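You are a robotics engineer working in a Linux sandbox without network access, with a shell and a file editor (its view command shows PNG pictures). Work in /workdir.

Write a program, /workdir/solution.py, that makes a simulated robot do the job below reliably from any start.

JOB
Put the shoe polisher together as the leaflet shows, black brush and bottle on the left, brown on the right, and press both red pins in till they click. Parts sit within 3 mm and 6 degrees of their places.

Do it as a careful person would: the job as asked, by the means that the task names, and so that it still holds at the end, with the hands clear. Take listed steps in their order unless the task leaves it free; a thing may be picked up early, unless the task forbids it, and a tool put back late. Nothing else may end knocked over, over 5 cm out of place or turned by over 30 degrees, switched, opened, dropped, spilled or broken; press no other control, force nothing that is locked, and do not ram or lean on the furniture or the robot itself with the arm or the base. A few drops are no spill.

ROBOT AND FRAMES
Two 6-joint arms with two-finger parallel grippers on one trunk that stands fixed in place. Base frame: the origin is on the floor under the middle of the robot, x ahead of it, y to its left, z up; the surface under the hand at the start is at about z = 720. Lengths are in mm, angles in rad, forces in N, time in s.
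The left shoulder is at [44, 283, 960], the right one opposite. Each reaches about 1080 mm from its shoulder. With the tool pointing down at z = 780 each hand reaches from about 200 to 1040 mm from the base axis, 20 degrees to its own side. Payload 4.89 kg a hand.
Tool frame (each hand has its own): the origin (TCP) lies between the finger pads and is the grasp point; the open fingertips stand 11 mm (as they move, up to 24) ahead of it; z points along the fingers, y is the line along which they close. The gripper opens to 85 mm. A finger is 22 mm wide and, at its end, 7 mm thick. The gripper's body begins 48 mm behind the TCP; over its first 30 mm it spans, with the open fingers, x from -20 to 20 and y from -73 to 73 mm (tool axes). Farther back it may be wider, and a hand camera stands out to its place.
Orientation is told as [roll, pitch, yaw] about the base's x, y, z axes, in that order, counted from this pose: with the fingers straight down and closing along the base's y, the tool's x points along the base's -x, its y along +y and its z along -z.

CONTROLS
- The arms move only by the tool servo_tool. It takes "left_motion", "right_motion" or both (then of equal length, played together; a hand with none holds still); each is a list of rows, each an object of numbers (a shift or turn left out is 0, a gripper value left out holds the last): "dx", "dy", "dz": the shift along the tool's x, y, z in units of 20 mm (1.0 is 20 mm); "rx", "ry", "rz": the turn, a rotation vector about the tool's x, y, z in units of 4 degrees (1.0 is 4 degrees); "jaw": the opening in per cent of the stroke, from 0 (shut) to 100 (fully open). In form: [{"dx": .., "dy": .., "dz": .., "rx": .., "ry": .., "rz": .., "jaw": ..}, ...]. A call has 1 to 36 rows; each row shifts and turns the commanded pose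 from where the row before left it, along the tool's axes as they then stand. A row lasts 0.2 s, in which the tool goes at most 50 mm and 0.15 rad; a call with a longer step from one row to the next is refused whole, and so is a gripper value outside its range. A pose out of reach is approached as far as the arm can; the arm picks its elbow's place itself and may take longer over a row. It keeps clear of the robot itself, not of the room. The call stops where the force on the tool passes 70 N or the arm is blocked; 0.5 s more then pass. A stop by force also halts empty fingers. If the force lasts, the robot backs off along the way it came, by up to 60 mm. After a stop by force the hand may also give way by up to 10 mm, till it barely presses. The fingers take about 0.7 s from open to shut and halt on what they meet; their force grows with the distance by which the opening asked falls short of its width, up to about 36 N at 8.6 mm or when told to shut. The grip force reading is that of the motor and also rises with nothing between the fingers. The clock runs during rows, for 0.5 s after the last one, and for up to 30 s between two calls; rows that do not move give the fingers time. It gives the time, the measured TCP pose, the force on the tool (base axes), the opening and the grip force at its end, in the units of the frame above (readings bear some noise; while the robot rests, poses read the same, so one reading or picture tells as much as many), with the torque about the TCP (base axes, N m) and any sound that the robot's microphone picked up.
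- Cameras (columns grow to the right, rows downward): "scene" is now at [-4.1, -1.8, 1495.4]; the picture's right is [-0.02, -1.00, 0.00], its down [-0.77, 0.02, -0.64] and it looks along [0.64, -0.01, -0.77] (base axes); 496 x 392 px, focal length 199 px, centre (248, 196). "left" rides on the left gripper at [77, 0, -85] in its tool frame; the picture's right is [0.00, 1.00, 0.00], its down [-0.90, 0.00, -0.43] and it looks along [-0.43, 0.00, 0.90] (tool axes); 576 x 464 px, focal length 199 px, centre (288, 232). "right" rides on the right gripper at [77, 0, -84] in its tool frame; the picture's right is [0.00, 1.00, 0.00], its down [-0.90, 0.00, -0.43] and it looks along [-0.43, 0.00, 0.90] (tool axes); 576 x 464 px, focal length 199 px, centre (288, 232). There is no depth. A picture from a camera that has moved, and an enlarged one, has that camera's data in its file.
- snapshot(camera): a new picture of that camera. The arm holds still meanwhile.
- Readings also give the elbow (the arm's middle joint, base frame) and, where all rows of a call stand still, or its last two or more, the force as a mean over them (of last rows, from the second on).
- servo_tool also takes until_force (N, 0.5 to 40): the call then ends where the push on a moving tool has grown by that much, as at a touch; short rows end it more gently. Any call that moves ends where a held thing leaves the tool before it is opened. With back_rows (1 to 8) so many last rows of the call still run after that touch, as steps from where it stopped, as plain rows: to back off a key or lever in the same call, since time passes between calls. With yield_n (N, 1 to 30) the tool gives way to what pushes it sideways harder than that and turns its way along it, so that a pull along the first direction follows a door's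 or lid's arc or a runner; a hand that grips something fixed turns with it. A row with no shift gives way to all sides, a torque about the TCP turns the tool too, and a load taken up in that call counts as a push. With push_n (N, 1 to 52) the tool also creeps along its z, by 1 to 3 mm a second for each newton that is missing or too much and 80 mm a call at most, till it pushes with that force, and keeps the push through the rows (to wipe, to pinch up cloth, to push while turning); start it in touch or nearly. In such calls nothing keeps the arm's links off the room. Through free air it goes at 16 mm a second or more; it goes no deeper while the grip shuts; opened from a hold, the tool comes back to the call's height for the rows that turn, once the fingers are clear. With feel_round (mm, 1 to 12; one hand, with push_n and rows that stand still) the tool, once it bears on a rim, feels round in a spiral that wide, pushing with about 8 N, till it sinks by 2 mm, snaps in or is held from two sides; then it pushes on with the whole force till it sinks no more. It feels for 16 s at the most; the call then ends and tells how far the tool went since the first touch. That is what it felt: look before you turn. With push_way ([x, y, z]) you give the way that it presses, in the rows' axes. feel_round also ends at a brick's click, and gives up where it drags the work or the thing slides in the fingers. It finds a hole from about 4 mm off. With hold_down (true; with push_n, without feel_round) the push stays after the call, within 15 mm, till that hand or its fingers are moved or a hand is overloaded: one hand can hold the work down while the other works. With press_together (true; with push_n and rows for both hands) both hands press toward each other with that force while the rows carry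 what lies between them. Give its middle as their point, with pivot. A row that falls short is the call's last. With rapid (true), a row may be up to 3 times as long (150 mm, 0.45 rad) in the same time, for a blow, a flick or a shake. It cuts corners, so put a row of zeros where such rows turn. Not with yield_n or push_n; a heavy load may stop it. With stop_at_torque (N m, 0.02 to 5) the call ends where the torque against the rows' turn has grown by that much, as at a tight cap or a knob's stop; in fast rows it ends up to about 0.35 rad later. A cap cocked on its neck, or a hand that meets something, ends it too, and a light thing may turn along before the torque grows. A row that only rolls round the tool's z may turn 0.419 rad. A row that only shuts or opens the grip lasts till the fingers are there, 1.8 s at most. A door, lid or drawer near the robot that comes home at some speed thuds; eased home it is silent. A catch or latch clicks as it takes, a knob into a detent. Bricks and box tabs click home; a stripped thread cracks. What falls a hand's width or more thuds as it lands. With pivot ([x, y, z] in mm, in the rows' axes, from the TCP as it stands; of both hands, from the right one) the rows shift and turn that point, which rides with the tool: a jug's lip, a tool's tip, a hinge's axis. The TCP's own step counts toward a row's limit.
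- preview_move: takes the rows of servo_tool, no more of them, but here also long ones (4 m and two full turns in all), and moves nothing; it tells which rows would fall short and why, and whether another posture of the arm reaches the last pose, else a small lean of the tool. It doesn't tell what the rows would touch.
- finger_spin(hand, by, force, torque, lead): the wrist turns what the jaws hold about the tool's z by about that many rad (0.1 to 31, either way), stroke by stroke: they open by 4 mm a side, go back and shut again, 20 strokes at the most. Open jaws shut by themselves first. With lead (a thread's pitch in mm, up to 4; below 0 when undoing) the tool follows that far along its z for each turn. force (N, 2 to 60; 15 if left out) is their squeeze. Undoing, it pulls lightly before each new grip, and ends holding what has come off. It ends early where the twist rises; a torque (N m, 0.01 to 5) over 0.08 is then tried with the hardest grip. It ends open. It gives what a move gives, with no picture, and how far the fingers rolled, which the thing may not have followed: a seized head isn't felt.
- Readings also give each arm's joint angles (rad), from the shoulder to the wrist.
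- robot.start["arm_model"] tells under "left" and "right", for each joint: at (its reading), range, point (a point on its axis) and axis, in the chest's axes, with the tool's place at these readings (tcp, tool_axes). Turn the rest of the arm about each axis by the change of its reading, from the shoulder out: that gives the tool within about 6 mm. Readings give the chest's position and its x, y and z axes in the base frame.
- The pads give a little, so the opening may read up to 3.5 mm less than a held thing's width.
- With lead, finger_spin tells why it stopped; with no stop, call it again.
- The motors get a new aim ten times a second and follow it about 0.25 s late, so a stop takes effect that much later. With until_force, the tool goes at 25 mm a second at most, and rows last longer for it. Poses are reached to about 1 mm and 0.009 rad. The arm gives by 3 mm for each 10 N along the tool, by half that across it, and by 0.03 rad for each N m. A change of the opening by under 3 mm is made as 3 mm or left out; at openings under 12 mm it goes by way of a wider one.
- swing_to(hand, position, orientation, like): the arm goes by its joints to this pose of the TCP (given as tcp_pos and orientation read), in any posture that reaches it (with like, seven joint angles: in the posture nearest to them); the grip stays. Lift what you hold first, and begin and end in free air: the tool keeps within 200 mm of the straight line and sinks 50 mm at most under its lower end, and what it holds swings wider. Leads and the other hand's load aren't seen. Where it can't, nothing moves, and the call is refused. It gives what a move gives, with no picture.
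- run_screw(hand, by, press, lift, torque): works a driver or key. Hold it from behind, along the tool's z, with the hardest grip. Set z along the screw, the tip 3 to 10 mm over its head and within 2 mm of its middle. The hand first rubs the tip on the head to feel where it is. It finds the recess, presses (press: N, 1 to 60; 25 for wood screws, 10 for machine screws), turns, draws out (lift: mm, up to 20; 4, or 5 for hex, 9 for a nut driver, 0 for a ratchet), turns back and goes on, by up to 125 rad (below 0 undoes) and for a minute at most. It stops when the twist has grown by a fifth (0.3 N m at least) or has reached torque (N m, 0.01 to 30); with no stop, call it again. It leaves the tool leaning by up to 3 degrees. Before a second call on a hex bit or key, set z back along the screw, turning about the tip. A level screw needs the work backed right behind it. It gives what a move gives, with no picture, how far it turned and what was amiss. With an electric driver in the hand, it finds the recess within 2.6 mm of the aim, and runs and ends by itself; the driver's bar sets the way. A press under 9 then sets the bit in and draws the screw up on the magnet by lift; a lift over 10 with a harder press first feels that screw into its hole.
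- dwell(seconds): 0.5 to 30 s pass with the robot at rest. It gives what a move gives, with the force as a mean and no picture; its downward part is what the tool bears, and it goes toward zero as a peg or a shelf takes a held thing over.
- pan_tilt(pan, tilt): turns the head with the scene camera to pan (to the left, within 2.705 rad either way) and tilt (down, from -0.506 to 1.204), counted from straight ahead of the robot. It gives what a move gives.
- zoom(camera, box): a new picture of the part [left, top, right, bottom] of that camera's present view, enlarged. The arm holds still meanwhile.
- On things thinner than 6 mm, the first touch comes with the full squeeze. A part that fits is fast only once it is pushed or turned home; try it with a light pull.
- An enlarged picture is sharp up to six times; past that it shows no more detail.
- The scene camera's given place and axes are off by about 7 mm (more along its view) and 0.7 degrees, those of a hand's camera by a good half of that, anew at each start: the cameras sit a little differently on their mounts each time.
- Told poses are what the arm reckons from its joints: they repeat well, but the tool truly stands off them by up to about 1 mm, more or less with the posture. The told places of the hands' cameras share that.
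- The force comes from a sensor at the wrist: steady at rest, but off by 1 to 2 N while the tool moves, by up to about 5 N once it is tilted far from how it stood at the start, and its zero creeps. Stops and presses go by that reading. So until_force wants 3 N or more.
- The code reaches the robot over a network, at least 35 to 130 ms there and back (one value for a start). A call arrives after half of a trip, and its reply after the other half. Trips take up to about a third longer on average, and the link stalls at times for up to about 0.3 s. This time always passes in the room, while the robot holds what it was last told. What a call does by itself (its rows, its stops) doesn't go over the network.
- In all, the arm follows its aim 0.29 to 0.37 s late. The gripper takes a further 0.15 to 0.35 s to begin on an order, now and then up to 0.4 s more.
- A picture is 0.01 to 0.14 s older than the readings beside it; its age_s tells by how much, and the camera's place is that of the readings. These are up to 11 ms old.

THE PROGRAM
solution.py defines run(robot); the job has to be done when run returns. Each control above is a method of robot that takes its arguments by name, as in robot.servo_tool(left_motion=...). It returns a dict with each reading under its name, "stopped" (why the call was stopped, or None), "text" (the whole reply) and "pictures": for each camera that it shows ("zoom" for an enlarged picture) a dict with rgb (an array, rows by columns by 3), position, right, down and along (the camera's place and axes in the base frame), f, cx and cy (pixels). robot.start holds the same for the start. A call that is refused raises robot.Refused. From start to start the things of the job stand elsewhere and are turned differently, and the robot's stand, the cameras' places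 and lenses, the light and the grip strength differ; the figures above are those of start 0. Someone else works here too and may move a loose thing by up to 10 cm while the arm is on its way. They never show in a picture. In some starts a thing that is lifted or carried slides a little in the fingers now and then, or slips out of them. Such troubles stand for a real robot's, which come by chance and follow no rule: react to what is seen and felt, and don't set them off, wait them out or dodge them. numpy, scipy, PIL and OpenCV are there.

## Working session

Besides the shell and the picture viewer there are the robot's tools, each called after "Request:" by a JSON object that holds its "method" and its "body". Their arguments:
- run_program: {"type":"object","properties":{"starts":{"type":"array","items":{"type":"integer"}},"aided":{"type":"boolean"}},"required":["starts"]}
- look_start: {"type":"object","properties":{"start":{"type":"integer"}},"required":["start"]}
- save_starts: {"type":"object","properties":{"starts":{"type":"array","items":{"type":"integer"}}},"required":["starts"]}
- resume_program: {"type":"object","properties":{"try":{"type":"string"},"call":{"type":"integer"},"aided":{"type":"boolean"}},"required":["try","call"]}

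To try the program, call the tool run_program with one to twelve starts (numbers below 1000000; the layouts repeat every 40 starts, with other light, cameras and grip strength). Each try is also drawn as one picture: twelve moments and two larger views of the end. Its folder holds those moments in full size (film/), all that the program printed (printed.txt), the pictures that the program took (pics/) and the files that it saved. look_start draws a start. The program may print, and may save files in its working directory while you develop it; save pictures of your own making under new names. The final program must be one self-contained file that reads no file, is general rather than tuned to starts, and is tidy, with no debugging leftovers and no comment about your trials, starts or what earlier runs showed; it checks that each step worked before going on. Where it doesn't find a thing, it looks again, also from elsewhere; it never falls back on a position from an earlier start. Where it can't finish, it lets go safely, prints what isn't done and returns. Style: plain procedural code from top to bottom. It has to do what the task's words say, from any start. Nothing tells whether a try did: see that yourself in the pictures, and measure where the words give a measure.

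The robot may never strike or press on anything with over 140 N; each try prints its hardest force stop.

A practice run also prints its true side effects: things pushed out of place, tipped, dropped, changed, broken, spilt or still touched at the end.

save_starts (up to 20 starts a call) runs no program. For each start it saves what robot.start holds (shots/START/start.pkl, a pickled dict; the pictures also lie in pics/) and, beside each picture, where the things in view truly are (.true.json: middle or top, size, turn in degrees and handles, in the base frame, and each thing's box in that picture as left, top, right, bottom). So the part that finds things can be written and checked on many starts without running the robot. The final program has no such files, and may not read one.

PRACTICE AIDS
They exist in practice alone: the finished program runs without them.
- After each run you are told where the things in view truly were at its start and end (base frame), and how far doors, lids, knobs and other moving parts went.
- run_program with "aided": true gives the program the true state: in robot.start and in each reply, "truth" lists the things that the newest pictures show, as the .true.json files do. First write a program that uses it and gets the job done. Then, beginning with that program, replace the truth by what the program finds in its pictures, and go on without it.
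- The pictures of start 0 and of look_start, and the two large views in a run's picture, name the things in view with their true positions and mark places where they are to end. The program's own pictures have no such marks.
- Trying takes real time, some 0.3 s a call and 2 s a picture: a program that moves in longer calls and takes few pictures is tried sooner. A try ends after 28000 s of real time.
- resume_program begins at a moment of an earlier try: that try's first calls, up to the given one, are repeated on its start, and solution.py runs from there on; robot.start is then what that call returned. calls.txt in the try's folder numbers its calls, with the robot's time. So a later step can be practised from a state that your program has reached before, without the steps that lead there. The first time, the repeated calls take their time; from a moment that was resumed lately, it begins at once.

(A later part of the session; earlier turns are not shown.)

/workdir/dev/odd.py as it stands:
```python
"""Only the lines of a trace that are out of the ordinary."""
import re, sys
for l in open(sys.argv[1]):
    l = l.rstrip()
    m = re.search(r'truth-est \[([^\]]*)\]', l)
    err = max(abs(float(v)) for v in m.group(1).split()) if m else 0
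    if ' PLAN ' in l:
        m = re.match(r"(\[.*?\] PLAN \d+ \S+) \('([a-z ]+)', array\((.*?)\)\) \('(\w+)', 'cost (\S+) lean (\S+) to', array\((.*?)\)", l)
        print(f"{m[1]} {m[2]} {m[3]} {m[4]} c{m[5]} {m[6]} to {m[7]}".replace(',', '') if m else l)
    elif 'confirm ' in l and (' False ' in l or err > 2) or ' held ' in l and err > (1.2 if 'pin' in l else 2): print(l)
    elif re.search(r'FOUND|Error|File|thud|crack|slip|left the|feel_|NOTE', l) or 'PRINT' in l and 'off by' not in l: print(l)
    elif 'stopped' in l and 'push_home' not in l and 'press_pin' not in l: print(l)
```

```bash
cd /workdir && cat dev/wrap.py dev/sub.py dev/off.py dev/tr.sh dev/resume.py; cat dev/v.py; ls; ls runs 2>/dev/null | tail
```

```text
# ======================= development wrapper (never part of the final program)
import pickle, sys, traceback, time as _time
LOG, TRACE = [], []
np.set_printoptions(suppress=True, precision=1, linewidth=200)
NAME = {'metal flange': 'flange', 'black brush wheel': 'black brush', 'brown brush wheel': 'brown brush', 'yellow spacer': 'spacer',
        'felt buff': 'buff', 'black cream bottle': 'black bottle', 'brown cream bottle': 'brown bottle',
        'green splash guard': 'guard', 'red locking pin': 'pin'}
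DEV = {'truth': None, 'calls': 0}


def note(*a):
    TRACE.append(f"[{DEV['calls']:4d} {state['reply']['time_s']:6.1f}] " + ' '.join(str(x) for x in a))


def snapshot_state():
    return {'base': {k: v.copy() for k, v in state['base'].items()}, 'mount': {k: v.copy() for k, v in state['mount'].items()},
            'seat': state.get('seat'), 'calls': DEV['calls'], 'M': DEV.get('M'),
            'lens': {k: {n: v[n] for n in ('camera', 'told', 'f', 'centre', 'limit')} for k, v in state['lens'].items()}, 'aim': dict(state.get('aim', {})), 'cradles': list(state['cradles']),
            'reply': {k: v for k, v in state['reply'].items() if k not in ('pictures', 'truth')},
            'misses': state['misses'], 'things': [{k: (list(v) if k == 'tried' else v) for k, v in t.items() if k != 'form'} for t in state['things']]}


class Spy:
    def __init__(self, robot):
        self._r = robot; self.start = robot.start; self.Refused = robot.Refused

    def __getattr__(self, name):
        f = getattr(self._r, name)
        def call(**kw):
            DEV['calls'] += 1
            r = f(**kw)
            if r.get('truth') and r.get('pictures'): DEV['truth'] = r['truth']
            if name == 'zoom': DEV['pic'] = next(iter(r['pictures'].values()))
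            return r
        return call


def truth_near(thing, pose=None):
    pose = thing['pose'] if pose is None else pose
    T = [t for t in DEV['truth'] or [] if NAME.get(t['name']) == thing['name']]
    if not T: return ''
    p = pose[:3, 3] if thing['name'] != 'pin' else apply(pose, -10 * Z)
    M = state['base']['left'][:3, 3].copy(); M[2] = 729
    if 'M' not in DEV:
        F = np.array([t['centre'] for t in DEV.get('first', []) if 'spacer' in t['name']])
        DEV['M'] = vec(F[:, 0].mean() + 15, F[:, 1].mean(), 729) if len(F) == 2 else M
    M = DEV['M']
    t = min(T, key=lambda t: np.linalg.norm(vec(*t['centre']) - M - p))
    return f"(truth-est {vec(*t['centre']) - M - p} tilt {t.get('tilt')})"


def wrap(name):
    def deco(g):
        f = globals()[name]
        globals()[name] = lambda *a, **k: g(f, *a, **k)
    return deco


def caller():
    return '<'.join([fr.name for fr in traceback.extract_stack() if fr.name not in ('_', '<lambda>', 'caller', 'run', 'call', '<module>', '<listcomp>', '<genexpr>', 'move', 'play')][::-1][:3])


@wrap('look')
def _(f, camera, *a, **k):
    view = f(camera, *a, **k)
    pic = dict(DEV['pic']); pic['rgb'] = cv2.imencode('.png', np.asarray(pic['rgb'], np.uint8))[1]
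    with open('pics.bin', 'ab') as file: pic['at'] = file.tell(); pic['n'] = file.write(pic.pop('rgb').tobytes())
    LOG.append({**pic, 'tag': caller(), 'hand': camera, 'truth': DEV['truth'], 'state': snapshot_state(), 'screens': view['screens'], 'scale': view['f'] / pic['f']})
    view['index'] = len(LOG) - 1
    if camera == 'scene' and len([t for t in DEV['truth'] or [] if 'spacer' in t['name']]) == 2: DEV.setdefault('first', DEV['truth'])
    note('look', len(LOG) - 1, camera, LOG[-1]['tag'])
    return view


@wrap('play')
def _(f, hand, poses, opening=None, **options):
    out = f(hand, poses, opening, **options); r = state['reply']
    extra = [l for l in r['text'].split('\n') if not l.startswith(('left', 'right', 'chest', 'head', 'time_s', 'The last', 'truth')) and l.strip()]
    note(' ', hand[0], caller(), len(poses), 'rows', '' if opening is None else f'jaw{opening:.0f}', ' '.join(f'{k[:5]}={v}' for k, v in options.items() if k != 'push_way'), 'p', tool(hand)[:3, 3], 'miss', poses and tool(hand)[:3, 3] - poses[-1][:3, 3],
         'F', r[hand + '_contact_force'], 'gap', gap(hand), ' | '.join(extra).replace('the force on the tool changed by as much as was asked; the commanded pose now lies on the row', 'F').replace("'s line, as far as the tool got", '')[:400])
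    return out


@wrap('confirm')
def _(f, thing, views, *a, **k):
    was = thing['pose']; out = f(thing, views, *a, **k)
    mark = 0 if not views else settle(thing['form'], thing['pose'], views, known(thing), (1, 1, 1, 1, 1, 1))[1]
    note('confirm', thing['name'], [v.get('index') for v in views], out, f'mark {mark:.2f}', thing['pose'][:3, 3], 'moved', thing['pose'][:3, 3] - was[:3, 3], 'axis', (thing['pose'][:3, 2] * 100).round(), truth_near(thing))
    return out


@wrap('measure_held')
def _(f, thing, job, *a, **k):
    was = job['held']; out = f(thing, job, *a, **k)
    note('held', thing['name'], 'change', job['held'][:3, 3] - was[:3, 3], np.degrees(log(job['held'][:3, :3] @ was[:3, :3].T)), truth_near(thing, tool(job['hand']) @ job['held']))
    return out


@wrap('keep_watch')
def _(f):
    PLANS.append(snapshot_state()); was = [(t, t['mark']) for t in state['things']]; f(); DEV['t'] = _time.process_time()
    note('watch', len(PLANS) - 1, ' '.join(f"{t['name'][:2]}{t['mark'] * 100:.0f}" for t in state['things'] if t['mark']))


@wrap('look_again')
def _(f, thing):
    note('NOTE look again', thing['name'], thing['pose'][:3, 3], f"{thing['mark']:.2f}", caller()); f(thing)


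for _name in ('forget', 'push_ring', 'lay_down', 'search', 'secure', 'press_pin', 'shove', 'second_opinion'):
    @wrap(_name)
    def _(f, *a, _name=_name):
        if _name in ('search', 'lay_down', 'second_opinion'): note('NOTE', _name, a[0] if _name == 'search' else '')
        out = f(*a)
        if _name in ('forget', 'push_ring', 'shove') or _name in ('secure', 'press_pin') and not out: note('NOTE', _name, out, [x['name'] for x in a if isinstance(x, dict) and 'form' in x], caller())
        return out


@wrap('next_move')
def _(f, *a, **k):
    thing, job = f(*a, **k)
    if not job: note('NOTE no plan', len(PLANS) - 1, a[1][0]['name'])
    return thing, job


@wrap('carry_out')
def _(f, thing, job):
    t = DEV['t']
    note('PLAN', len(PLANS) - 1, f'{_time.process_time() - t:.1f}s', thing and (thing['name'], thing['pose'][:3, 3]),
         job and (job['hand'], f"cost {job['cost']:.1f} lean {lean_of(job['pick']):.0f}/{lean_of(job['put']):.0f} to", job['to'][:3, 3], 'grip', inv(job['grip']['pose'])[:3, 3], job['opening'], job['release'], 'askew' * (job['grip']['entry'] is not job['grip']['pose'])))
    return f(thing, job)


PLANS = []


@wrap('add_missing')
def _(f, *a, **k):
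    t = _time.process_time(); had = list(state['things']); f(*a, **k)
    note('FOUND', f'{_time.process_time() - t:.1f}s', 'missing', {n: c - sum(t['name'] == n for t in state['things']) for n, c in KIT.items() if c != sum(t['name'] == n for t in state['things'])})
    DEV['truth'] = LOG[-1]['truth']
    for thing in state['things']:
        if not any(thing is h for h in had): note('     ', thing['name'], thing['pose'][:3, 3], (thing['pose'][:3, 2] * 100).round(), truth_near(thing))


_print = print
def print(*a):
    note('PRINT', *a)
    if DEV.setdefault('printed', []).append(1) or len(DEV['printed']) < 5: _print(*a)


@wrap('run')
def _(f, robot):
    try:
        globals().get('MAIN', f)(Spy(robot))
    except BaseException:
        TRACE.append(traceback.format_exc()); _print(traceback.format_exc()[-1500:])
    import resource; note('NOTE memory', resource.getrusage(0).ru_maxrss // 1024, 'MB cpu', round(_time.process_time()))
    open('trace.txt', 'w').write('\n'.join(TRACE) + '\n')
    pickle.dump({'pics': LOG, 'plans': PLANS, 'end': snapshot_state()}, open('log.pkl', 'wb'))
def sub(p,*pairs):
    s=open(p).read()
    for a,b in pairs:
        assert s.count(a)==1,(p,s.count(a),a); s=s.replace(a,b)
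    open(p,'w').write(s)
def swap(p,start,end,new):
    s=open(p).read(); a=s.index(start); b=s.index(end,a) if end else len(s)
    open(p,'w').write(s[:a]+new+s[b:])
"""Offline helpers: exec the sources and draw overlays."""
import glob, pickle, sys, time
sys.path.insert(0,'/workdir/dev')
from show import montage
for f in sorted(glob.glob('/workdir/src/*.py')): exec(compile(open(f).read(),f,'exec'))
np.set_printoptions(suppress=True,precision=2,linewidth=160)
STARTS=[1,3,4,6,7,8,12,14,15,16,18,19]
def load(s): return pickle.load(open(f'/workdir/runs/009_start{s}/log.pkl','rb'))
def true_machine(L):
    F=np.array([t['centre'] for t in L[0]['truth'] if 'spacer' in t['name']]+[t['centre'] for p in L for t in p['truth'] if 'spacer' in t['name']])
    return vec(np.median(F[:,0])+15,(F[:,1].max()+F[:,1].min())/2,729)
def overlay(view,items,crop=None):
    im=np.ascontiguousarray(view['rgb'].astype(np.uint8)); allp=[]
    for form,pose,*rest in items:
        e=visible_edges(form,pose,view,rest[0] if rest else [])
        if not len(e): continue
        px=project(view,apply(inv(viewpoint(view))@pose,e[:,0])); allp.append(px)
    k=1
    if crop and allp:
        a=np.vstack(allp); c=(a.max(0)+a.min(0))/2; h=(a.max(0)-a.min(0)).max()*0.65+6; k=crop/2/h
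        im=cv2.warpAffine(im,np.array([[k,0,crop/2-k*c[0]],[0,k,crop/2-k*c[1]]]),(crop,crop),flags=cv2.INTER_CUBIC); allp=[(p-c)*k+crop/2 for p in allp]
    elif crop: return np.zeros((crop,crop,3),np.uint8)
    for px in allp:
        for p in px: cv2.circle(im,tuple(np.round(p*8).astype(int).tolist()),9,(255,0,255),-1,cv2.LINE_AA,3)
    return im
NAME={'metal flange':'flange','black brush wheel':'black brush','brown brush wheel':'brown brush','yellow spacer':'spacer','felt buff':'buff','black cream bottle':'black bottle','brown cream bottle':'brown bottle','green splash guard':'guard','red locking pin':'pin'}
def views_of(L,tags):
    V=[]
    for p in L:
        if p['tag'] in tags:
            v=develop(p['hand'],p)
            if p['hand']!='scene': v['screens']=[solids(gripper_shape(p['gap']),inv(state['base'][p['hand']])@frame(p['tcp'],p['R']))]
            V.append(v)
    return V
def openrun(run):
    global RUN
    f=glob.glob(f'/workdir/runs/{run}*/log.pkl')[0]; RUN=pickle.load(open(f,'rb'))
    if RUN['pics'] and 'at' in RUN['pics'][0]:
        raw=np.fromfile(f.replace('log.pkl','pics.bin'),np.uint8)
        class Lazy(dict):
            def __missing__(p,k):
                if k!='rgb': raise KeyError(k)
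                return cv2.imdecode(raw[p['at']:p['at']+p['n']],cv2.IMREAD_COLOR)
        RUN['pics']=[Lazy(p) for p in RUN['pics']]
    return RUN
_develop=develop
def develop(camera,picture,scale=1.0):
    v=_develop(camera,picture,scale); v['rgb']=cv2.resize(np.asarray(picture['rgb']),None,fx=scale,fy=scale,interpolation=cv2.INTER_AREA); return v
def restore(s):
    state.update({k:(dict(v) if isinstance(v,dict) else v) for k,v in s.items() if k!='things'}); state['cradles']=list(s['cradles'])
    state['things']=[dict(t,form=SHAPES[t['name']],tried=list(t['tried'])) for t in s['things']]
def view_at(i):
    p=RUN['pics'][i]; v=develop(p['hand'],p,p.get('scale',1.0)); v['screens']=p['screens']; v['index']=i; return v
def drawn(i,after=None,names=None):
    """Picture i with the things as known at picture `after`."""
    pics=RUN['pics']; after=i+1 if after is None else after
    restore(pics[after]['state'] if after<len(pics) else RUN['end']); v=develop(pics[i]['hand'],pics[i]); v['screens']=pics[i]['screens']
    return overlay(v,[(t['form'],t['pose'],known(t)) for t in state['things'] if not names or t['name'] in names])
def thing_near(name,p): return min((t for t in state['things'] if t['name']==name),key=lambda t:np.linalg.norm(t['pose'][:3,3]-p))
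def is_loose(t): return not t['fitted'] and t['name'] in PARTS
#!/bin/bash
# tr.sh RUN [width] | tr.sh RUN all FROM TO [width] | tr.sh RUN odd [width]
f=$(ls -d /workdir/runs/$1*/ | head -1)trace.txt
short() { sed 's/  */ /g; s/array//g; s/\[ /[/g; s/truth-est/T-E/; s/<transfer//; s/<fit_part//; s/stopped in row/row/; s/ (left hand)//; s/ (right hand)//; s/: F.s line.*//; s/-0\. /0 /g; s/ 0\. / 0 /g'; }
if [ "$2" = all ]; then awk -v a=$3 -v b=$4 '{n=substr($0,2,4)+0; if(n>=a&&n<=b) print}' $f | short | cut -c1-${5:-230}
elif [ "$2" = odd ]; then python3 /workdir/dev/odd.py $f | short | cut -c1-${3:-170}
else grep -E 'PLAN|PRINT|confirm |held |FOUND|stopped|Error|File|sound|slip|left the' $f | short | cut -c1-${2:-190}; fi
"""resume.py RUN PLAN [extra.py]: builds solution.py so that it goes on from that plan of that run; prints the call number."""
import sys, pickle, glob, base64, zlib, subprocess
d=glob.glob(f'/workdir/runs/{sys.argv[1]}*/')[0]
L=pickle.load(open(d+'log.pkl','rb'))
s=L['pics'][int(sys.argv[2][1:])]['state'] if sys.argv[2][0]=='p' else L['plans'][int(sys.argv[2])]
blob=base64.b64encode(zlib.compress(pickle.dumps(s))).decode()
open('/workdir/v/resume_part.py','w').write(f'''
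import base64, zlib
def resumed(robot):
    s = pickle.loads(zlib.decompress(base64.b64decode("{blob}")))
    state.clear(); state['misses'] = 0; state.update(s); state.update(robot=robot, reply=robot.start, heard='')
    state['things'] = [dict({{'mark': 0.0}}, **t, form=SHAPES[t['name']]) for t in s['things']]
    DEV['calls'] = s['calls']
    if s['M'] is not None: DEV['M'] = s['M']
    go()
def go():
    assemble(leaflet_steps()); print('left:', [s['name'] for s in still_to_do(leaflet_steps())])
MAIN = resumed
'''+(open(sys.argv[3]).read() if len(sys.argv)>3 else ''))
subprocess.run(['/workdir/build.sh','dev','/workdir/v/resume_part.py']); print(d,'call',s['calls'])
"""v.py RUN cols scale i[:after] ... -> v/a.png (prefix r for raw)"""
exec(open('/workdir/dev/off.py').read())
openrun(sys.argv[1]); ims=[]
for a in sys.argv[4:]:
    if a[0]=='r': ims.append(RUN['pics'][int(a[1:])]['rgb'])
    else: ims.append(drawn(*map(int,a.split(':'))))
montage(ims,'/workdir/v/a.png',int(sys.argv[2]),float(sys.argv[3]),sys.argv[4:])
build.sh
dev
mont.py
pics
runs
shots
solution.py
src
start0
v
022_start19
022_start41
022_start44
022_start45
022_start46
022_start47
022_start48
022_start49
022_start51
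022_start56
```

```bash
cd /workdir && dev/tr.sh 022_start41 all 275 355 250
```

```text
[275 604.9] look 108 scene head_views<keep_watch<assemble
[276 604.9] look 109 scene head_views<keep_watch<assemble
[277 604.9] look 110 scene head_views<keep_watch<assemble
[277 604.9] watch 9 gu86 gu87 bl77 br77 pi72 pi69 fl78 fl68 bu95
[277 604.9] PLAN 9 0.2s ('buff', ([36.6, 264.2, 16.2])) ('right', 'cost 5.3 lean 38/45 to', ([0., -139., 66.]), 'grip', ([16.3, 0 , 28.9]), 85, 85, '')
[278 613.9] r travel<side_view<approach 31 rows jaw85 p [-58.6 224.2 103.8] miss [-0.7 -0.2 -1.7] F [-1.2, -1.1, 0.2] gap 85.3 
[279 613.9] look 111 right close_look<side_view<approach
[280 616.2] r travel<approach 4 rows jaw85 p [-29.1 263.8 71.3] miss [-0.8 -0.8 -0.6] F [-0.4, -0.6, 0.2] gap 85.3 
[281 616.2] look 112 right close_look<approach
[281 616.2] confirm buff [111, 112] True mark 0.97 [36.3 263.6 17. ] moved [-0.2 -0.6 0.8] axis [11. -5. 99.] (T-E [-0.3 0.4 -1. ] tilt 173)
[282 618.0] r take<carry_out 1 rows jaw85 p [-16.7 264.5 56.8] miss [-0.5 -0.2 -0.2] F [-0.9, -0.6, 0.9] gap 85.3 
[283 620.0] r take<carry_out 5 rows until=6 p [0.4 264.4 35.8] miss [-0.2 -0.3 0 ] F [-1.1, -0.5, 0.9] gap 85.3 
[284 621.8] r take<carry_out 4 rows until=6 p [5.4 264.6 29.3] miss [-0.2 -0.1 -0.3] F [-0.7, -0.9, 1.2] gap 85.3 
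[285 624.6] r set_jaw<take 6 rows jaw0 p [5.2 264.7 29.4] miss [-0.4 0 -0.2] F [-0.7, -0.8, 1.1] gap 76.5 
[286 626.8] r take<carry_out 6 rows until=20 p [4.9 264.3 58.6] miss [-0.6 -0.4 -1. ] F [-1.1, -0.7, -0.1] gap 76.5 
[287 632.5] r travel<line_up<bring_home 26 rows p [0.6 -215.1 154.7] miss [0.6 0.1 56.3] F [-0.4, 0.1, -1.6] gap 4.1 heard: thud | row 23: the held thing left the tool; the commanded pose is now the measured one
[287 632.5] NOTE lay_down 
[288 638.1] r travel<lay_down 23 rows p [5.1 265.2 69.6] miss [0 0.4 0.2] F [-0.6, -1.0, 0.1] gap 0.0 
[289 639.7] r let_go<lay_down 3 rows p [-7.8 265.1 85.2] miss [-0.5 0.3 0.2] F [-0.2, -0.7, 0.9] gap 0.0 
[290 641.5] r let_go<lay_down 4 rows p [-28.9 264.8 112.9] miss [0.2 0.1 0.6] F [-0.4, -0.8, 0.9] gap 0.0 
[290 641.5] NOTE look again buff [36.3 264.1 57.3] 0.00 transfer<carry_out<assemble
[291 648.9] r travel<park<use 32 rows p [-299.8 -628.6 370.7] miss [-1. 0.3 -0.9] F [0.1, 0.1, 0.3] gap 0.0 
[292 653.2] l travel<go_to_see<peek 16 rows jaw85 p [-0.2 263.5 191.7] miss [0 -0.7 -0.4] F [0.1, -0.5, 0.6] gap 85.3 
[293 653.2] look 113 left close_look<peek<look_again
[294 658.8] l travel<go_to_see<peek 20 rows jaw85 p [80.2 189. 167.6] miss [0.9 -0.3 0.5] F [-0.1, -0.4, 0.0] gap 85.3 
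[295 658.8] look 114 left close_look<peek<look_again
[295 658.8] confirm buff [113, 114] False mark 0.09 [36.3 264.1 57.3] moved [0. 0 0.] axis [11. -5. 99.] (T-E [-36.3 -125.1 8.7] tilt 90)
[297 669.8] l travel<go_to_see<peek 41 rows jaw85 p [111.5 307.1 167.3] miss [0.5 0 0.2] F [0.3, -0.2, -0.9] gap 85.3 
[298 669.8] look 115 left close_look<peek<look_again
[298 669.8] confirm buff [113, 114, 115] False mark 0.07 [36.3 264.1 57.3] moved [0. 0 0.] axis [11. -5. 99.] (T-E [-36.3 -125.1 8.7] tilt 90)
[298 669.8] NOTE forget None ['buff'] look_again<carry_out
[299 676.3] l travel<park<head_views 24 rows p [-300.3 570.4 368.4] miss [0 0.2 -1.4] F [0.4, -0.4, -0.5] gap 85.3 
[300 676.3] look 116 scene head_views<keep_watch<assemble
[301 676.3] look 117 scene head_views<keep_watch<assemble
[302 676.3] look 118 scene head_views<keep_watch<assemble
[302 676.3] watch 10 gu85 gu88 bl78 br76 pi72 pi69 fl74 fl67
[302 676.3] NOTE search 0
[303 682.2] l travel<go_to_see<look_round 15 rows jaw85 p [-21.3 263.8 201.7] miss [0 -0.4 1.6] F [0.1, -0.6, -0.2] gap 85.3 
[304 682.2] look 119 left look_round<search<assemble
[305 687.8] l travel<go_to_see<look_round 20 rows jaw85 p [98.7 370.9 163.4] miss [0.6 0 0.1] F [0.0, 0.3, -0.4] gap 85.3 
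[306 687.8] look 120 left look_round<search<assemble
[308 698.5] l travel<go_to_see<look_round 41 rows jaw85 p [143.8 202.1 163.4] miss [0.7 -0.1 0.1] F [-0.1, -0.7, -0.4] gap 85.3 
[309 698.5] look 121 left look_round<search<assemble
[310 704.9] l travel<park<head_views 24 rows p [-301. 569.7 368.4] miss [-0.7 -0.5 -1.4] F [0.3, 0.2, -0.3] gap 85.3 
[311 704.9] look 122 scene head_views<search<assemble
[312 704.9] look 123 scene head_views<search<assemble
[313 704.9] look 124 scene head_views<search<assemble
[313 704.9] FOUND 0.6s missing {}
[313 704.9] buff [-12.2 -198.3 42.7] [13. -99. -3.] (T-E [0.2 -1.7 0.3] tilt 111)
[314 704.9] look 125 scene head_views<keep_watch<assemble
[315 704.9] look 126 scene head_views<keep_watch<assemble
[316 704.9] look 127 scene head_views<keep_watch<assemble
[316 704.9] watch 11 gu86 gu88 bl78 br76 pi71 pi69 fl75 fl67 bu74
[316 704.9] PLAN 11 0.1s ('buff', ([-12.2, -198.3, 42.7])) ('right', 'cost 0.8 lean 15/0 to', ([0., -139., 66.]), 'grip', ([0. , 0 , 40.6]), 38, 26.5, '')
[317 714.5] r travel<side_view<approach 19 rows jaw38 p [-56. -142.4 180.3] miss [0.3 0.2 0.1] F [-0.3, -0.7, 0.7] gap 38.1 
[318 714.5] look 128 right close_look<side_view<approach
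[319 717.0] r travel<approach 5 rows jaw38 p [-36. -203.9 134.7] miss [0.4 0.3 -0.2] F [0.3, -0.4, 0.0] gap 38.1 
[320 717.0] look 129 right close_look<approach
[320 717.0] confirm buff [128, 129] True mark 0.93 [-12.5 -199.7 43.8] moved [-0.3 -1.4 1.1] axis [-24. -90. 36.] (T-E [0.5 -0.3 -0.8] tilt 111)
[321 721.8] r travel<approach 13 rows jaw85 p [-16.2 -217.8 127.5] miss [1.2 0.1 0.2] F [-0.5, -0.3, 0.1] gap 85.3 
[322 721.8] look 130 right close_look<approach
[322 721.8] confirm buff [129, 130] True mark 0.95 [-12.5 -199.7 43.6] moved [0. 0 -0.2] axis [-24. -90. 36.] (T-E [0.5 -0.3 -0.6] tilt 111)
[323 723.5] r take<carry_out 1 rows jaw85 p [-14.6 -210.2 109.2] miss [0.7 0 0.6] F [-0.7, -0.6, -0.2] gap 85.3 
[324 725.6] r take<carry_out 5 rows until=6 p [-12.1 -199.6 83.9] miss [0.4 0.1 0 ] F [-0.4, 0.1, 0.1] gap 85.3 
[325 727.4] r take<carry_out 4 rows until=6 p [-11.1 -196.4 76.2] miss [0.5 0.3 -0.4] F [0.1, -0.8, -0.5] gap 85.3 
[326 730.2] r set_jaw<take 6 rows jaw0 p [-11.1 -196.7 76.4] miss [0.5 0 -0.2] F [0.0, -0.7, -0.3] gap 77.5 
[327 732.5] r take<carry_out 6 rows until=20 p [-11.6 -196.6 107.3] miss [0.1 0 0.7] F [0.1, -0.2, -0.5] gap 66.3 row 6: the held thing left the tool; the commanded pose is now the measured one
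[328 733.6] r take<carry_out 8 rows until=6 p [-10.9 -196.6 110.3] miss [0.8 0 33.7] F [-0.3, -0.9, 3.1] gap 0.0 row 1
[329 735.0] r take<carry_out 2 rows p [-17.2 -217.7 159. ] miss [0.2 0.3 -1.7] F [0.7, -0.7, -1.0] gap 0.0 row 2: the held thing left the tool; the commanded pose is now the measured one
[329 735.0] NOTE look again buff [-12.5 -199.7 43.6] 0.00 transfer<carry_out<assemble
[330 737.0] r travel<go_to_see<peek 5 rows jaw85 p [-55.7 -274.1 154.9] miss [-0.2 -0.5 0.5] F [-0.2, -0.6, -0.3] gap 85.3 
[331 737.0] look 131 right close_look<peek<look_again
[332 741.2] r travel<go_to_see<peek 12 rows jaw85 p [43.7 -299.2 124.7] miss [-0.5 -0.5 0.1] F [0.5, -0.2, -1.3] gap 85.3 
[333 741.2] look 132 right close_look<peek<look_again
[333 741.2] confirm buff [131, 132] True mark 0.91 [-18.8 -199.8 43.5] moved [-6.3 0 -0.1] axis [36. 82. -44.] (T-E [-0.2 -0.2 -0.5] tilt 117)
[334 747.6] r travel<park<head_views 20 rows p [-299.2 -628.6 373. ] miss [-0.4 0.3 1.4] F [0.9, 0.2, -0.3] gap 85.3 
[335 747.6] look 133 scene head_views<keep_watch<assemble
[336 747.6] look 134 scene head_views<keep_watch<assemble
[337 747.6] look 135 scene head_views<keep_watch<assemble
[337 747.6] watch 12 gu86 gu86 bl77 br76 pi72 pi68 fl74 fl67 bu92
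[337 747.6] PLAN 12 0.3s ('buff', ([-18.8, -199.8, 43.5])) ('right', 'cost 4.4 lean 22/45 to', ([0., -139., 66.]), 'grip', ([16.3, 0 , 28.9]), 85, 85, '')
[338 753.9] r travel<side_view<approach 17 rows jaw85 p [-61.2 -203.8 181.7] miss [-1. 0.4 -1. ] F [0.3, -0.1, -1.1] gap 85.3 
[339 753.9] look 136 right close_look<side_view<approach
[340 756.3] r travel<approach 5 rows jaw85 p [-7. -218.6 125.1] miss [0.1 0.3 -0.9] F [0.2, 0.5, 0.0] gap 85.3 
[341 756.3] look 137 right close_look<approach
[341 756.3] confirm buff [136, 137] True mark 0.96 [-19.2 -200.3 44.2] moved [-0.3 -0.5 0.7] axis [36. 82. -44.] (T-E [0.2 0.3 -1.2] tilt 117)
[342 758.1] r take<carry_out 1 rows jaw85 p [-8.3 -211.9 107.6] miss [-0.2 0 -0.6] F [0.4, -0.7, -0.8] gap 85.3 
[343 760.2] r take<carry_out 5 rows until=6 p [-9.1 -201.5 83. ] miss [0 0.1 -0.2] F [-0.2, -0.5, -0.9] gap 85.3 
[344 762.0] r take<carry_out 4 rows until=6 p [-9.3 -198.8 75.7] miss [0. -0.2 -0.1] F [-0.2, -0.6, -0.5] gap 85.3 
[345 764.5] r set_jaw<take 6 rows jaw0 p [-9.2 -198.9 76.1] miss [0.1 -0.4 0.3] F [-0.1, -0.4, 2.7] gap 77.9 
[346 766.7] r take<carry_out 6 rows until=20 p [-9.6 -198.9 105.3] miss [-0.2 -0.3 -0.5] F [0.5, 0.0, -1.6] gap 77.9 
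[347 768.8] r travel<line_up<bring_home 11 rows p [-2.5 -211.8 138. ] miss [-2.5 4.1 39.8] F [0.1, 0.4, -1.3] gap 36.7 row 6: the held thing left the tool; the commanded pose is now the measured one
[347 768.8] NOTE lay_down 
[348 771.2] r travel<lay_down 7 rows p [-9.5 -198.6 116.5] miss [0 0.3 0.3] F [0.5, -0.2, -0.9] gap 0.0 
[349 772.8] r let_go<lay_down 3 rows p [-8.4 -206.7 134.8] miss [0.4 -0.2 0.2] F [0.0, 0.0, -1.3] gap 0.0 
[350 774.4] r let_go<lay_down 3 rows p [-7.5 -219.9 166.9] miss [0.1 -0.1 -0.1] F [-0.3, 0.1, -1.0] gap 0.0 
[350 774.4] NOTE look again buff [-19.2 -199.9 84.5] 0.00 transfer<carry_out<assemble
[351 776.4] r travel<go_to_see<peek 5 rows jaw85 p [-62.2 -274.2 195.5] miss [-0.1 -0.5 0.2] F [0.7, -0.3, -0.2] gap 85.3 
[352 776.4] look 138 right close_look<peek<look_again
[353 780.3] r travel<go_to_see<peek 12 rows jaw85 p [37.2 -299. 165. ] miss [-0.4 0 -0.5] F [0.8, -0.4, -1.2] gap 85.3 
[354 780.3] look 139 right close_look<peek<look_again
[354 780.3] confirm buff [138, 139] True mark 0.95 [-14.2 -199.7 44.2] moved [4.9 0.3 -40.3] axis [29. 88. -38.] (T-E [0.2 -0.3 -0.2] tilt 113)
[354 780.3] NOTE second_opinion 
[354 780.3] NOTE search 1
[355 786.2] r travel<park<use 20 rows p [-299.7 -628.7 371.3] miss [-0.9 0.2 -0.3] F [0.6, -0.7, -0.8] gap 85.3 
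```

```bash
cd /workdir && dev/tr.sh 022_start19 all 555 580 260; echo; dev/tr.sh 022_start44 all 520 570 240
```

```text
[555 1321.9] look 202 scene head_views<keep_watch<assemble
[556 1321.9] look 203 scene head_views<keep_watch<assemble
[557 1321.9] look 204 scene head_views<keep_watch<assemble
[557 1321.9] watch 19 gu89 gu85 bl68 br76
[557 1321.9] PLAN 19 0.3s ('guard', ([-140.4, 88.6, 6.8])) ('right', 'cost 1.7 lean 54/10 to', ([38., -116., 74.]), 'grip', ([23.4, 0 , 70.2]), 52, 48, '')
[558 1330.0] r travel<side_view<approach 22 rows jaw52 p [-203.2 -63.9 86.4] miss [0.7 0 -0.7] F [-1.5, 0.6, 1.0] gap 52.0 
[559 1330.0] look 205 right close_look<side_view<approach
[560 1332.6] r travel<approach 5 rows jaw52 p [-139.4 -27.3 59.9] miss [-0.1 -0.5 -0.7] F [-2.3, 0.2, 1.4] gap 52.0 
[561 1332.6] look 206 right close_look<approach
[561 1332.6] confirm guard [205, 206] True mark 0.88 [-140.1 88.1 6.8] moved [0.4 -0.5 0 ] axis [1. -90. 44.] (T-E [-0.9 -0.1 0.2] tilt 65)
[562 1334.5] r take<carry_out 1 rows jaw52 p [-139.3 -10.6 49.5] miss [0.1 0.2 -0.1] F [-1.4, 0.9, 1.1] gap 52.0 
[563 1336.7] r take<carry_out 5 rows until=6 p [-139.1 10.2 33.6] miss [0.4 -0.8 -0.1] F [-1.0, -0.3, 0.9] gap 52.0 
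[564 1338.7] r take<carry_out 4 rows until=6 p [-139.2 17.2 28.4] miss [0.4 -0.3 -0.7] F [-2.1, 0.7, 1.7] gap 52.0 
[565 1341.2] r set_jaw<take 5 rows jaw0 p [-139.2 17.6 28.7] miss [0.4 0.1 -0.3] F [-1.3, 0.7, 0.6] gap 35.9 
[566 1343.4] r take<carry_out 6 rows until=20 p [-139.1 17.6 58.2] miss [0.5 0.1 -0.7] F [-1.4, 0.6, -0.3] gap 35.9 
[567 1346.2] r travel<line_up<bring_home 51 rows p [-139.9 17.4 251.9] miss [-166.7 133.4 71.9] F [-2.1, 0.5, 1.2] gap 3.9 row 6: the held thing left the tool; the commanded pose is now the measured one
[567 1346.2] NOTE lay_down 
[568 1348.9] r travel<lay_down 8 rows p [-139.3 17.3 68.4] miss [0.3 -0.3 -0.2] F [-1.9, 1.8, 1.3] gap 0.0 
[569 1350.6] r let_go<lay_down 3 rows p [-139.4 0.9 80.4] miss [0.1 -0.5 0.1] F [-1.6, 0.4, 0.8] gap 0.0 
[570 1352.5] r let_go<lay_down 4 rows p [-139.6 -27.1 101. ] miss [-0.3 -0.1 0.1] F [-1.6, 0.8, 0.3] gap 0.0 
[570 1352.5] NOTE look again guard [-139.6 87.8 46.6] 0.00 transfer<carry_out<assemble
[571 1358.2] r travel<park<use 23 rows p [-400.8 -579.8 369.7] miss [-0.1 0.3 0 ] F [0.9, 1.1, 0.2] gap 0.0 
[572 1363.4] l travel<go_to_see<peek 20 rows jaw85 p [-173.8 84.8 187.7] miss [2.4 0.8 -1.3] F [-0.4, 0.2, -0.5] gap 84.8 
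[573 1364.9] l travel<go_to_see<peek 2 rows p [-175.6 85.2 188.5] miss [0.6 1.2 -0.5] F [0.0, 0.0, -0.5] gap 84.8 
[574 1364.9] look 207 left close_look<peek<look_again
[575 1370.0] l travel<go_to_see<peek 16 rows jaw85 p [-139.6 199.8 134. ] miss [0.1 1.2 0 ] F [0.3, 0.9, -0.4] gap 84.8 
[576 1370.0] look 208 left close_look<peek<look_again
[576 1370.0] confirm guard [207, 208] True mark 0.77 [-131.5 14.6 26.5] moved [8.2 -73.2 -20.1] axis [19. 98. -4.] (T-E [-0.5 0.4 0.5] tilt 92)
[577 1378.9] l travel<park<head_views 18 rows p [-400.1 618.8 371.5] miss [-0.7 -1.2 1.8] F [-0.2, 0.0, -0.5] gap 84.8 
[578 1378.9] look 209 scene head_views<keep_watch<assemble
[579 1378.9] look 210 scene head_views<keep_watch<assemble
[580 1378.9] look 211 scene head_views<keep_watch<assemble
[580 1378.9] watch 20 gu92 gu84 bl68 br77
[580 1378.9] NOTE no plan 20 guard

[520 1240.0] l travel<go_to_see<peek 23 rows jaw85 p [-99.1 -109.4 180.3] miss [-0.1 -0.4 -0.5] F [-1.3, 1.2, 0.0] gap 84.8 
[521 1240.0] look 208 left close_look<peek<measure_held
[522 1240.0] look 209 right close_look<measure_held<line_up
[522 1240.0] held pin change [-0.8 0.9 0.2] [-0.5 -0.7 -0.3] (T-E [0.1 0.2 0.6] tilt 1)
[523 1247.1] l travel<park<use 23 rows p [-200.7 570. 369.3] miss [-0.3 0.4 -0.9] F [-0.9, -0.4, 0.2] gap 84.8 
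[524 1248.9] r line_up<bring_home 4 rows p [-9.9 -185.6 118.4] miss [0.6 0.8 0.2] F [3.0, 0.7, 2.0] gap 13.4 
[525 1251.7] r push_home<bring_home 9 rows until=6 p [-10.3 -186.1 101.1] miss [0.2 0.1 3.9] F [2.8, 1.4, 0.1] gap 13.4 row 9
[526 1257.4] l travel<go_to_see<peek 22 rows jaw85 p [-138.1 -86.1 251. ] miss [1. 0 -0.4] F [-1.2, 0.9, -0.1] gap 84.8 
[527 1257.4] look 210 left close_look<peek<measure_held
[528 1257.4] look 211 right close_look<measure_held<bring_home
[528 1257.4] held pin change [-0.8 0 -0.5] [0.7 0.6 -0.6] (T-E [-0.5 0.2 -0.5] tilt 1)
[529 1264.3] l travel<park<use 22 rows p [-201.2 569.6 369.3] miss [-0.8 0 -0.9] F [-1.1, -1.0, 0.2] gap 84.8 
[530 1266.2] r set_jaw<let_go 3 rows jaw26 p [-10.4 -186.1 101.8] miss [0.1 0.1 0.7] F [3.3, 1.4, 2.4] gap 26.2 
[531 1267.8] r let_go<carry_out 3 rows p [-17.3 -198. 116.8] miss [0.2 0.2 1.5] F [3.5, 1.7, 1.7] gap 26.2 
[532 1269.6] r let_go<carry_out 4 rows p [-29.4 -218.9 141.5] miss [0.4 0.4 1.1] F [2.6, 1.5, 2.0] gap 26.2 
[533 1272.6] r travel<press_pin<secure 10 rows jaw0 p [-0.6 -170.2 158.3] miss [-0.6 0.3 0.9] F [-0.1, -0.5, -0.6] gap 0.0 
[534 1273.8] r press_pin<secure<carry_out 1 rows p [0.6 -169.9 130.5] miss [0.6 0.6 0.1] F [0.3, 0.5, 0.0] gap 0.0 
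[535 1278.5] r press_pin<secure<carry_out 22 rows until=35 p [-0.8 -169.7 118.3] miss [-0.8 0.8 19.9] F [-2.8, 0.2, 2.7] gap 0.0 row 20
[536 1280.4] r press_pin<secure<carry_out 4 rows jaw40 p [0.5 -170.5 156.5] miss [0.5 0 -0.9] F [-1.1, 0.2, -1.0] gap 40.0 
[536 1280.4] NOTE press_pin False ['pin'] secure<carry_out<assemble
[537 1280.4] look 212 right close_look<seen_at_rest<secure
[538 1285.3] r travel<go_to_see<peek 16 rows jaw85 p [-114.5 -167.3 149.3] miss [0.5 -0.2 -0.4] F [-0.7, -0.2, 0.2] gap 85.1 
[539 1285.3] look 213 right close_look<peek<seen_at_rest
[539 1285.3] confirm pin [212, 213] True mark 0.82 [2.1 -166.2 86.6] moved [2.1 0.3 0.9] axis [8. 1. 100.] (T-E [-0.3 0.3 0.4] tilt 5)
[540 1290.3] r travel<press_pin<secure 16 rows jaw0 p [0.7 -170.1 156.9] miss [0.7 0.4 -0.5] F [-0.8, 0.1, -0.5] gap 0.0 
[541 1291.5] r press_pin<secure<carry_out 1 rows p [0.6 -169.9 130.1] miss [0.6 0.6 -0.3] F [-0.1, 0.7, -0.7] gap 0.0 
[542 1297.1] r press_pin<secure<carry_out 22 rows until=34.5 p [0.4 -169.9 110.1] miss [0.4 0.6 11.7] F [-6.6, -3.5, 29.2] gap 0.0 heard: snap
[543 1298.8] r press_pin<secure<carry_out 4 rows jaw40 p [0.5 -169.9 155.6] miss [0.5 0.6 -1.8] F [-1.7, -0.1, -0.6] gap 40.0 
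[544 1298.8] look 214 right close_look<seen_at_rest<secure
[545 1303.9] r travel<go_to_see<peek 16 rows jaw85 p [-114.6 -167.2 143.7] miss [0.4 -0.1 -0.1] F [-0.7, -0.5, -0.1] gap 85.1 
[546 1303.9] look 215 right close_look<peek<seen_at_rest
[546 1303.9] confirm pin [214, 215] True mark 0.82 [0.5 -166.5 79.1] moved [0.5 0 -0.7] axis [1. 0 100.] (T-E [-0.4 -0.5 0.9] tilt 0)
[547 1309.0] r travel<park<head_views 17 rows p [-200.2 -630.7 368.8] miss [-0.1 0.4 -0.7] F [0.0, 0.2, -0.4] gap 85.1 
[548 1309.0] look 216 scene head_views<keep_watch<assemble
[549 1309.0] look 217 scene head_views<keep_watch<assemble
[550 1309.0] look 218 scene head_views<keep_watch<assemble
[550 1309.0] watch 19 gu80 gu89 bl79 br64
[550 1309.0] PLAN 19 0.2s ('black bottle', ([-152.1, 207.2, 37.4])) ('left', 'cost -0.1 lean 0/0 to', ([0. , 29. , 115.1]), 'grip', ([0. , 0 , 19.7]), 49.5, 45.5, '')
[551 1314.8] l travel<side_view<approach 14 rows jaw50 p [-101.7 248.5 156. ] miss [-0.2 0.3 -1. ] F [-1.3, -0.1, 0.1] gap 49.9 
[552 1314.8] look 219 left close_look<side_view<approach
[553 1317.7] l travel<approach 5 rows jaw50 p [-151.3 207.1 111.2] miss [0.4 0.4 -0.9] F [-1.1, -0.6, 0.1] gap 49.9 
[554 1317.7] look 220 left close_look<approach
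[554 1317.7] confirm black bottle [219, 220] True mark 0.71 [-152. 207.1 38.3] moved [0.1 -0.1 0.9] axis [0 0 100.] (T-E [0. -0.1 -1.3] tilt 0)
[555 1319.6] l take<carry_out 1 rows jaw50 p [-152.1 207.1 92.2] miss [0. 0.1 -0.8] F [-1.1, -0.3, 0.1] gap 49.9 
[556 1321.8] l take<carry_out 5 rows until=6 p [-151.6 207.2 65.6] miss [0.5 0.1 -0.4] F [-1.2, -0.1, 0.2] gap 49.9 
[557 1323.6] l take<carry_out 4 rows until=6 p [-151.6 207. 57.9] miss [0.5 -0.1 -0.1] F [-1.2, -0.6, 0.3] gap 49.9 
[558 1326.0] l set_jaw<take 5 rows jaw0 p [-151.6 206.9 57.2] miss [0.5 -0.2 -0.7] F [-1.5, -0.4, 1.0] gap 33.6 
[559 1328.2] l take<carry_out 6 rows until=20 p [-152. 207. 87.2] miss [0.1 -0.1 -0.6] F [-1.1, -0.5, -0.7] gap 33.6 
[560 1332.1] l travel<line_up<bring_home 14 rows p [0.6 29.3 168. ] miss [0.3 0.6 -0.1] F [-0.9, -0.3, -0.2] gap 33.6 
[561 1337.2] r travel<go_to_see<peek 20 rows jaw85 p [1.7 -84.8 232.3] miss [0.3 0.6 -0.4] F [3.0, 0.9, 2.4] gap 85.1 
[562 1337.2] look 221 right close_look<peek<measure_held
[563 1337.2] look 222 left close_look<measure_held<line_up
[563 1337.2] held black bottle change [0 -0.4 0.1] [0.3 0.2 0.1] (T-E [0.1 -0.5 -0.8] tilt 0)
[564 1343.8] r travel<park<use 20 rows p [-199.8 -630.8 368.6] miss [0.3 0.3 -0.9] F [0.8, 0.4, -0.2] gap 85.1 
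[565 1345.6] l line_up<bring_home 4 rows p [0.4 29.3 160.3] miss [0 0.4 0.2] F [-1.2, -0.6, -0.1] gap 33.6 
[566 1349.3] l push_home<bring_home 12 rows until=10.0 p [0.7 29.2 135. ] miss [0.3 0.3 4.9] F [-0.8, -0.9, 0.4] gap 33.6 row 12
[567 1354.6] r travel<go_to_see<peek 20 rows jaw85 p [0.2 -84.6 198. ] miss [-1. 1.2 -1.7] F [2.6, 0.8, 1.7] gap 85.1 
[568 1354.6] look 223 right close_look<peek<measure_held
[569 1354.6] look 224 left close_look<measure_held<bring_home
[569 1354.6] held black bottle change [-0.4 -0.1 0.1] [0. -0.4 0.2] (T-E [-0.5 0 0.1] tilt 0)
[570 1361.4] r travel<park<use 20 rows p [-199.2 -630.8 369.8] miss [0.9 0.3 0.3] F [-0.2, 0.2, -0.3] gap 85.1 
```

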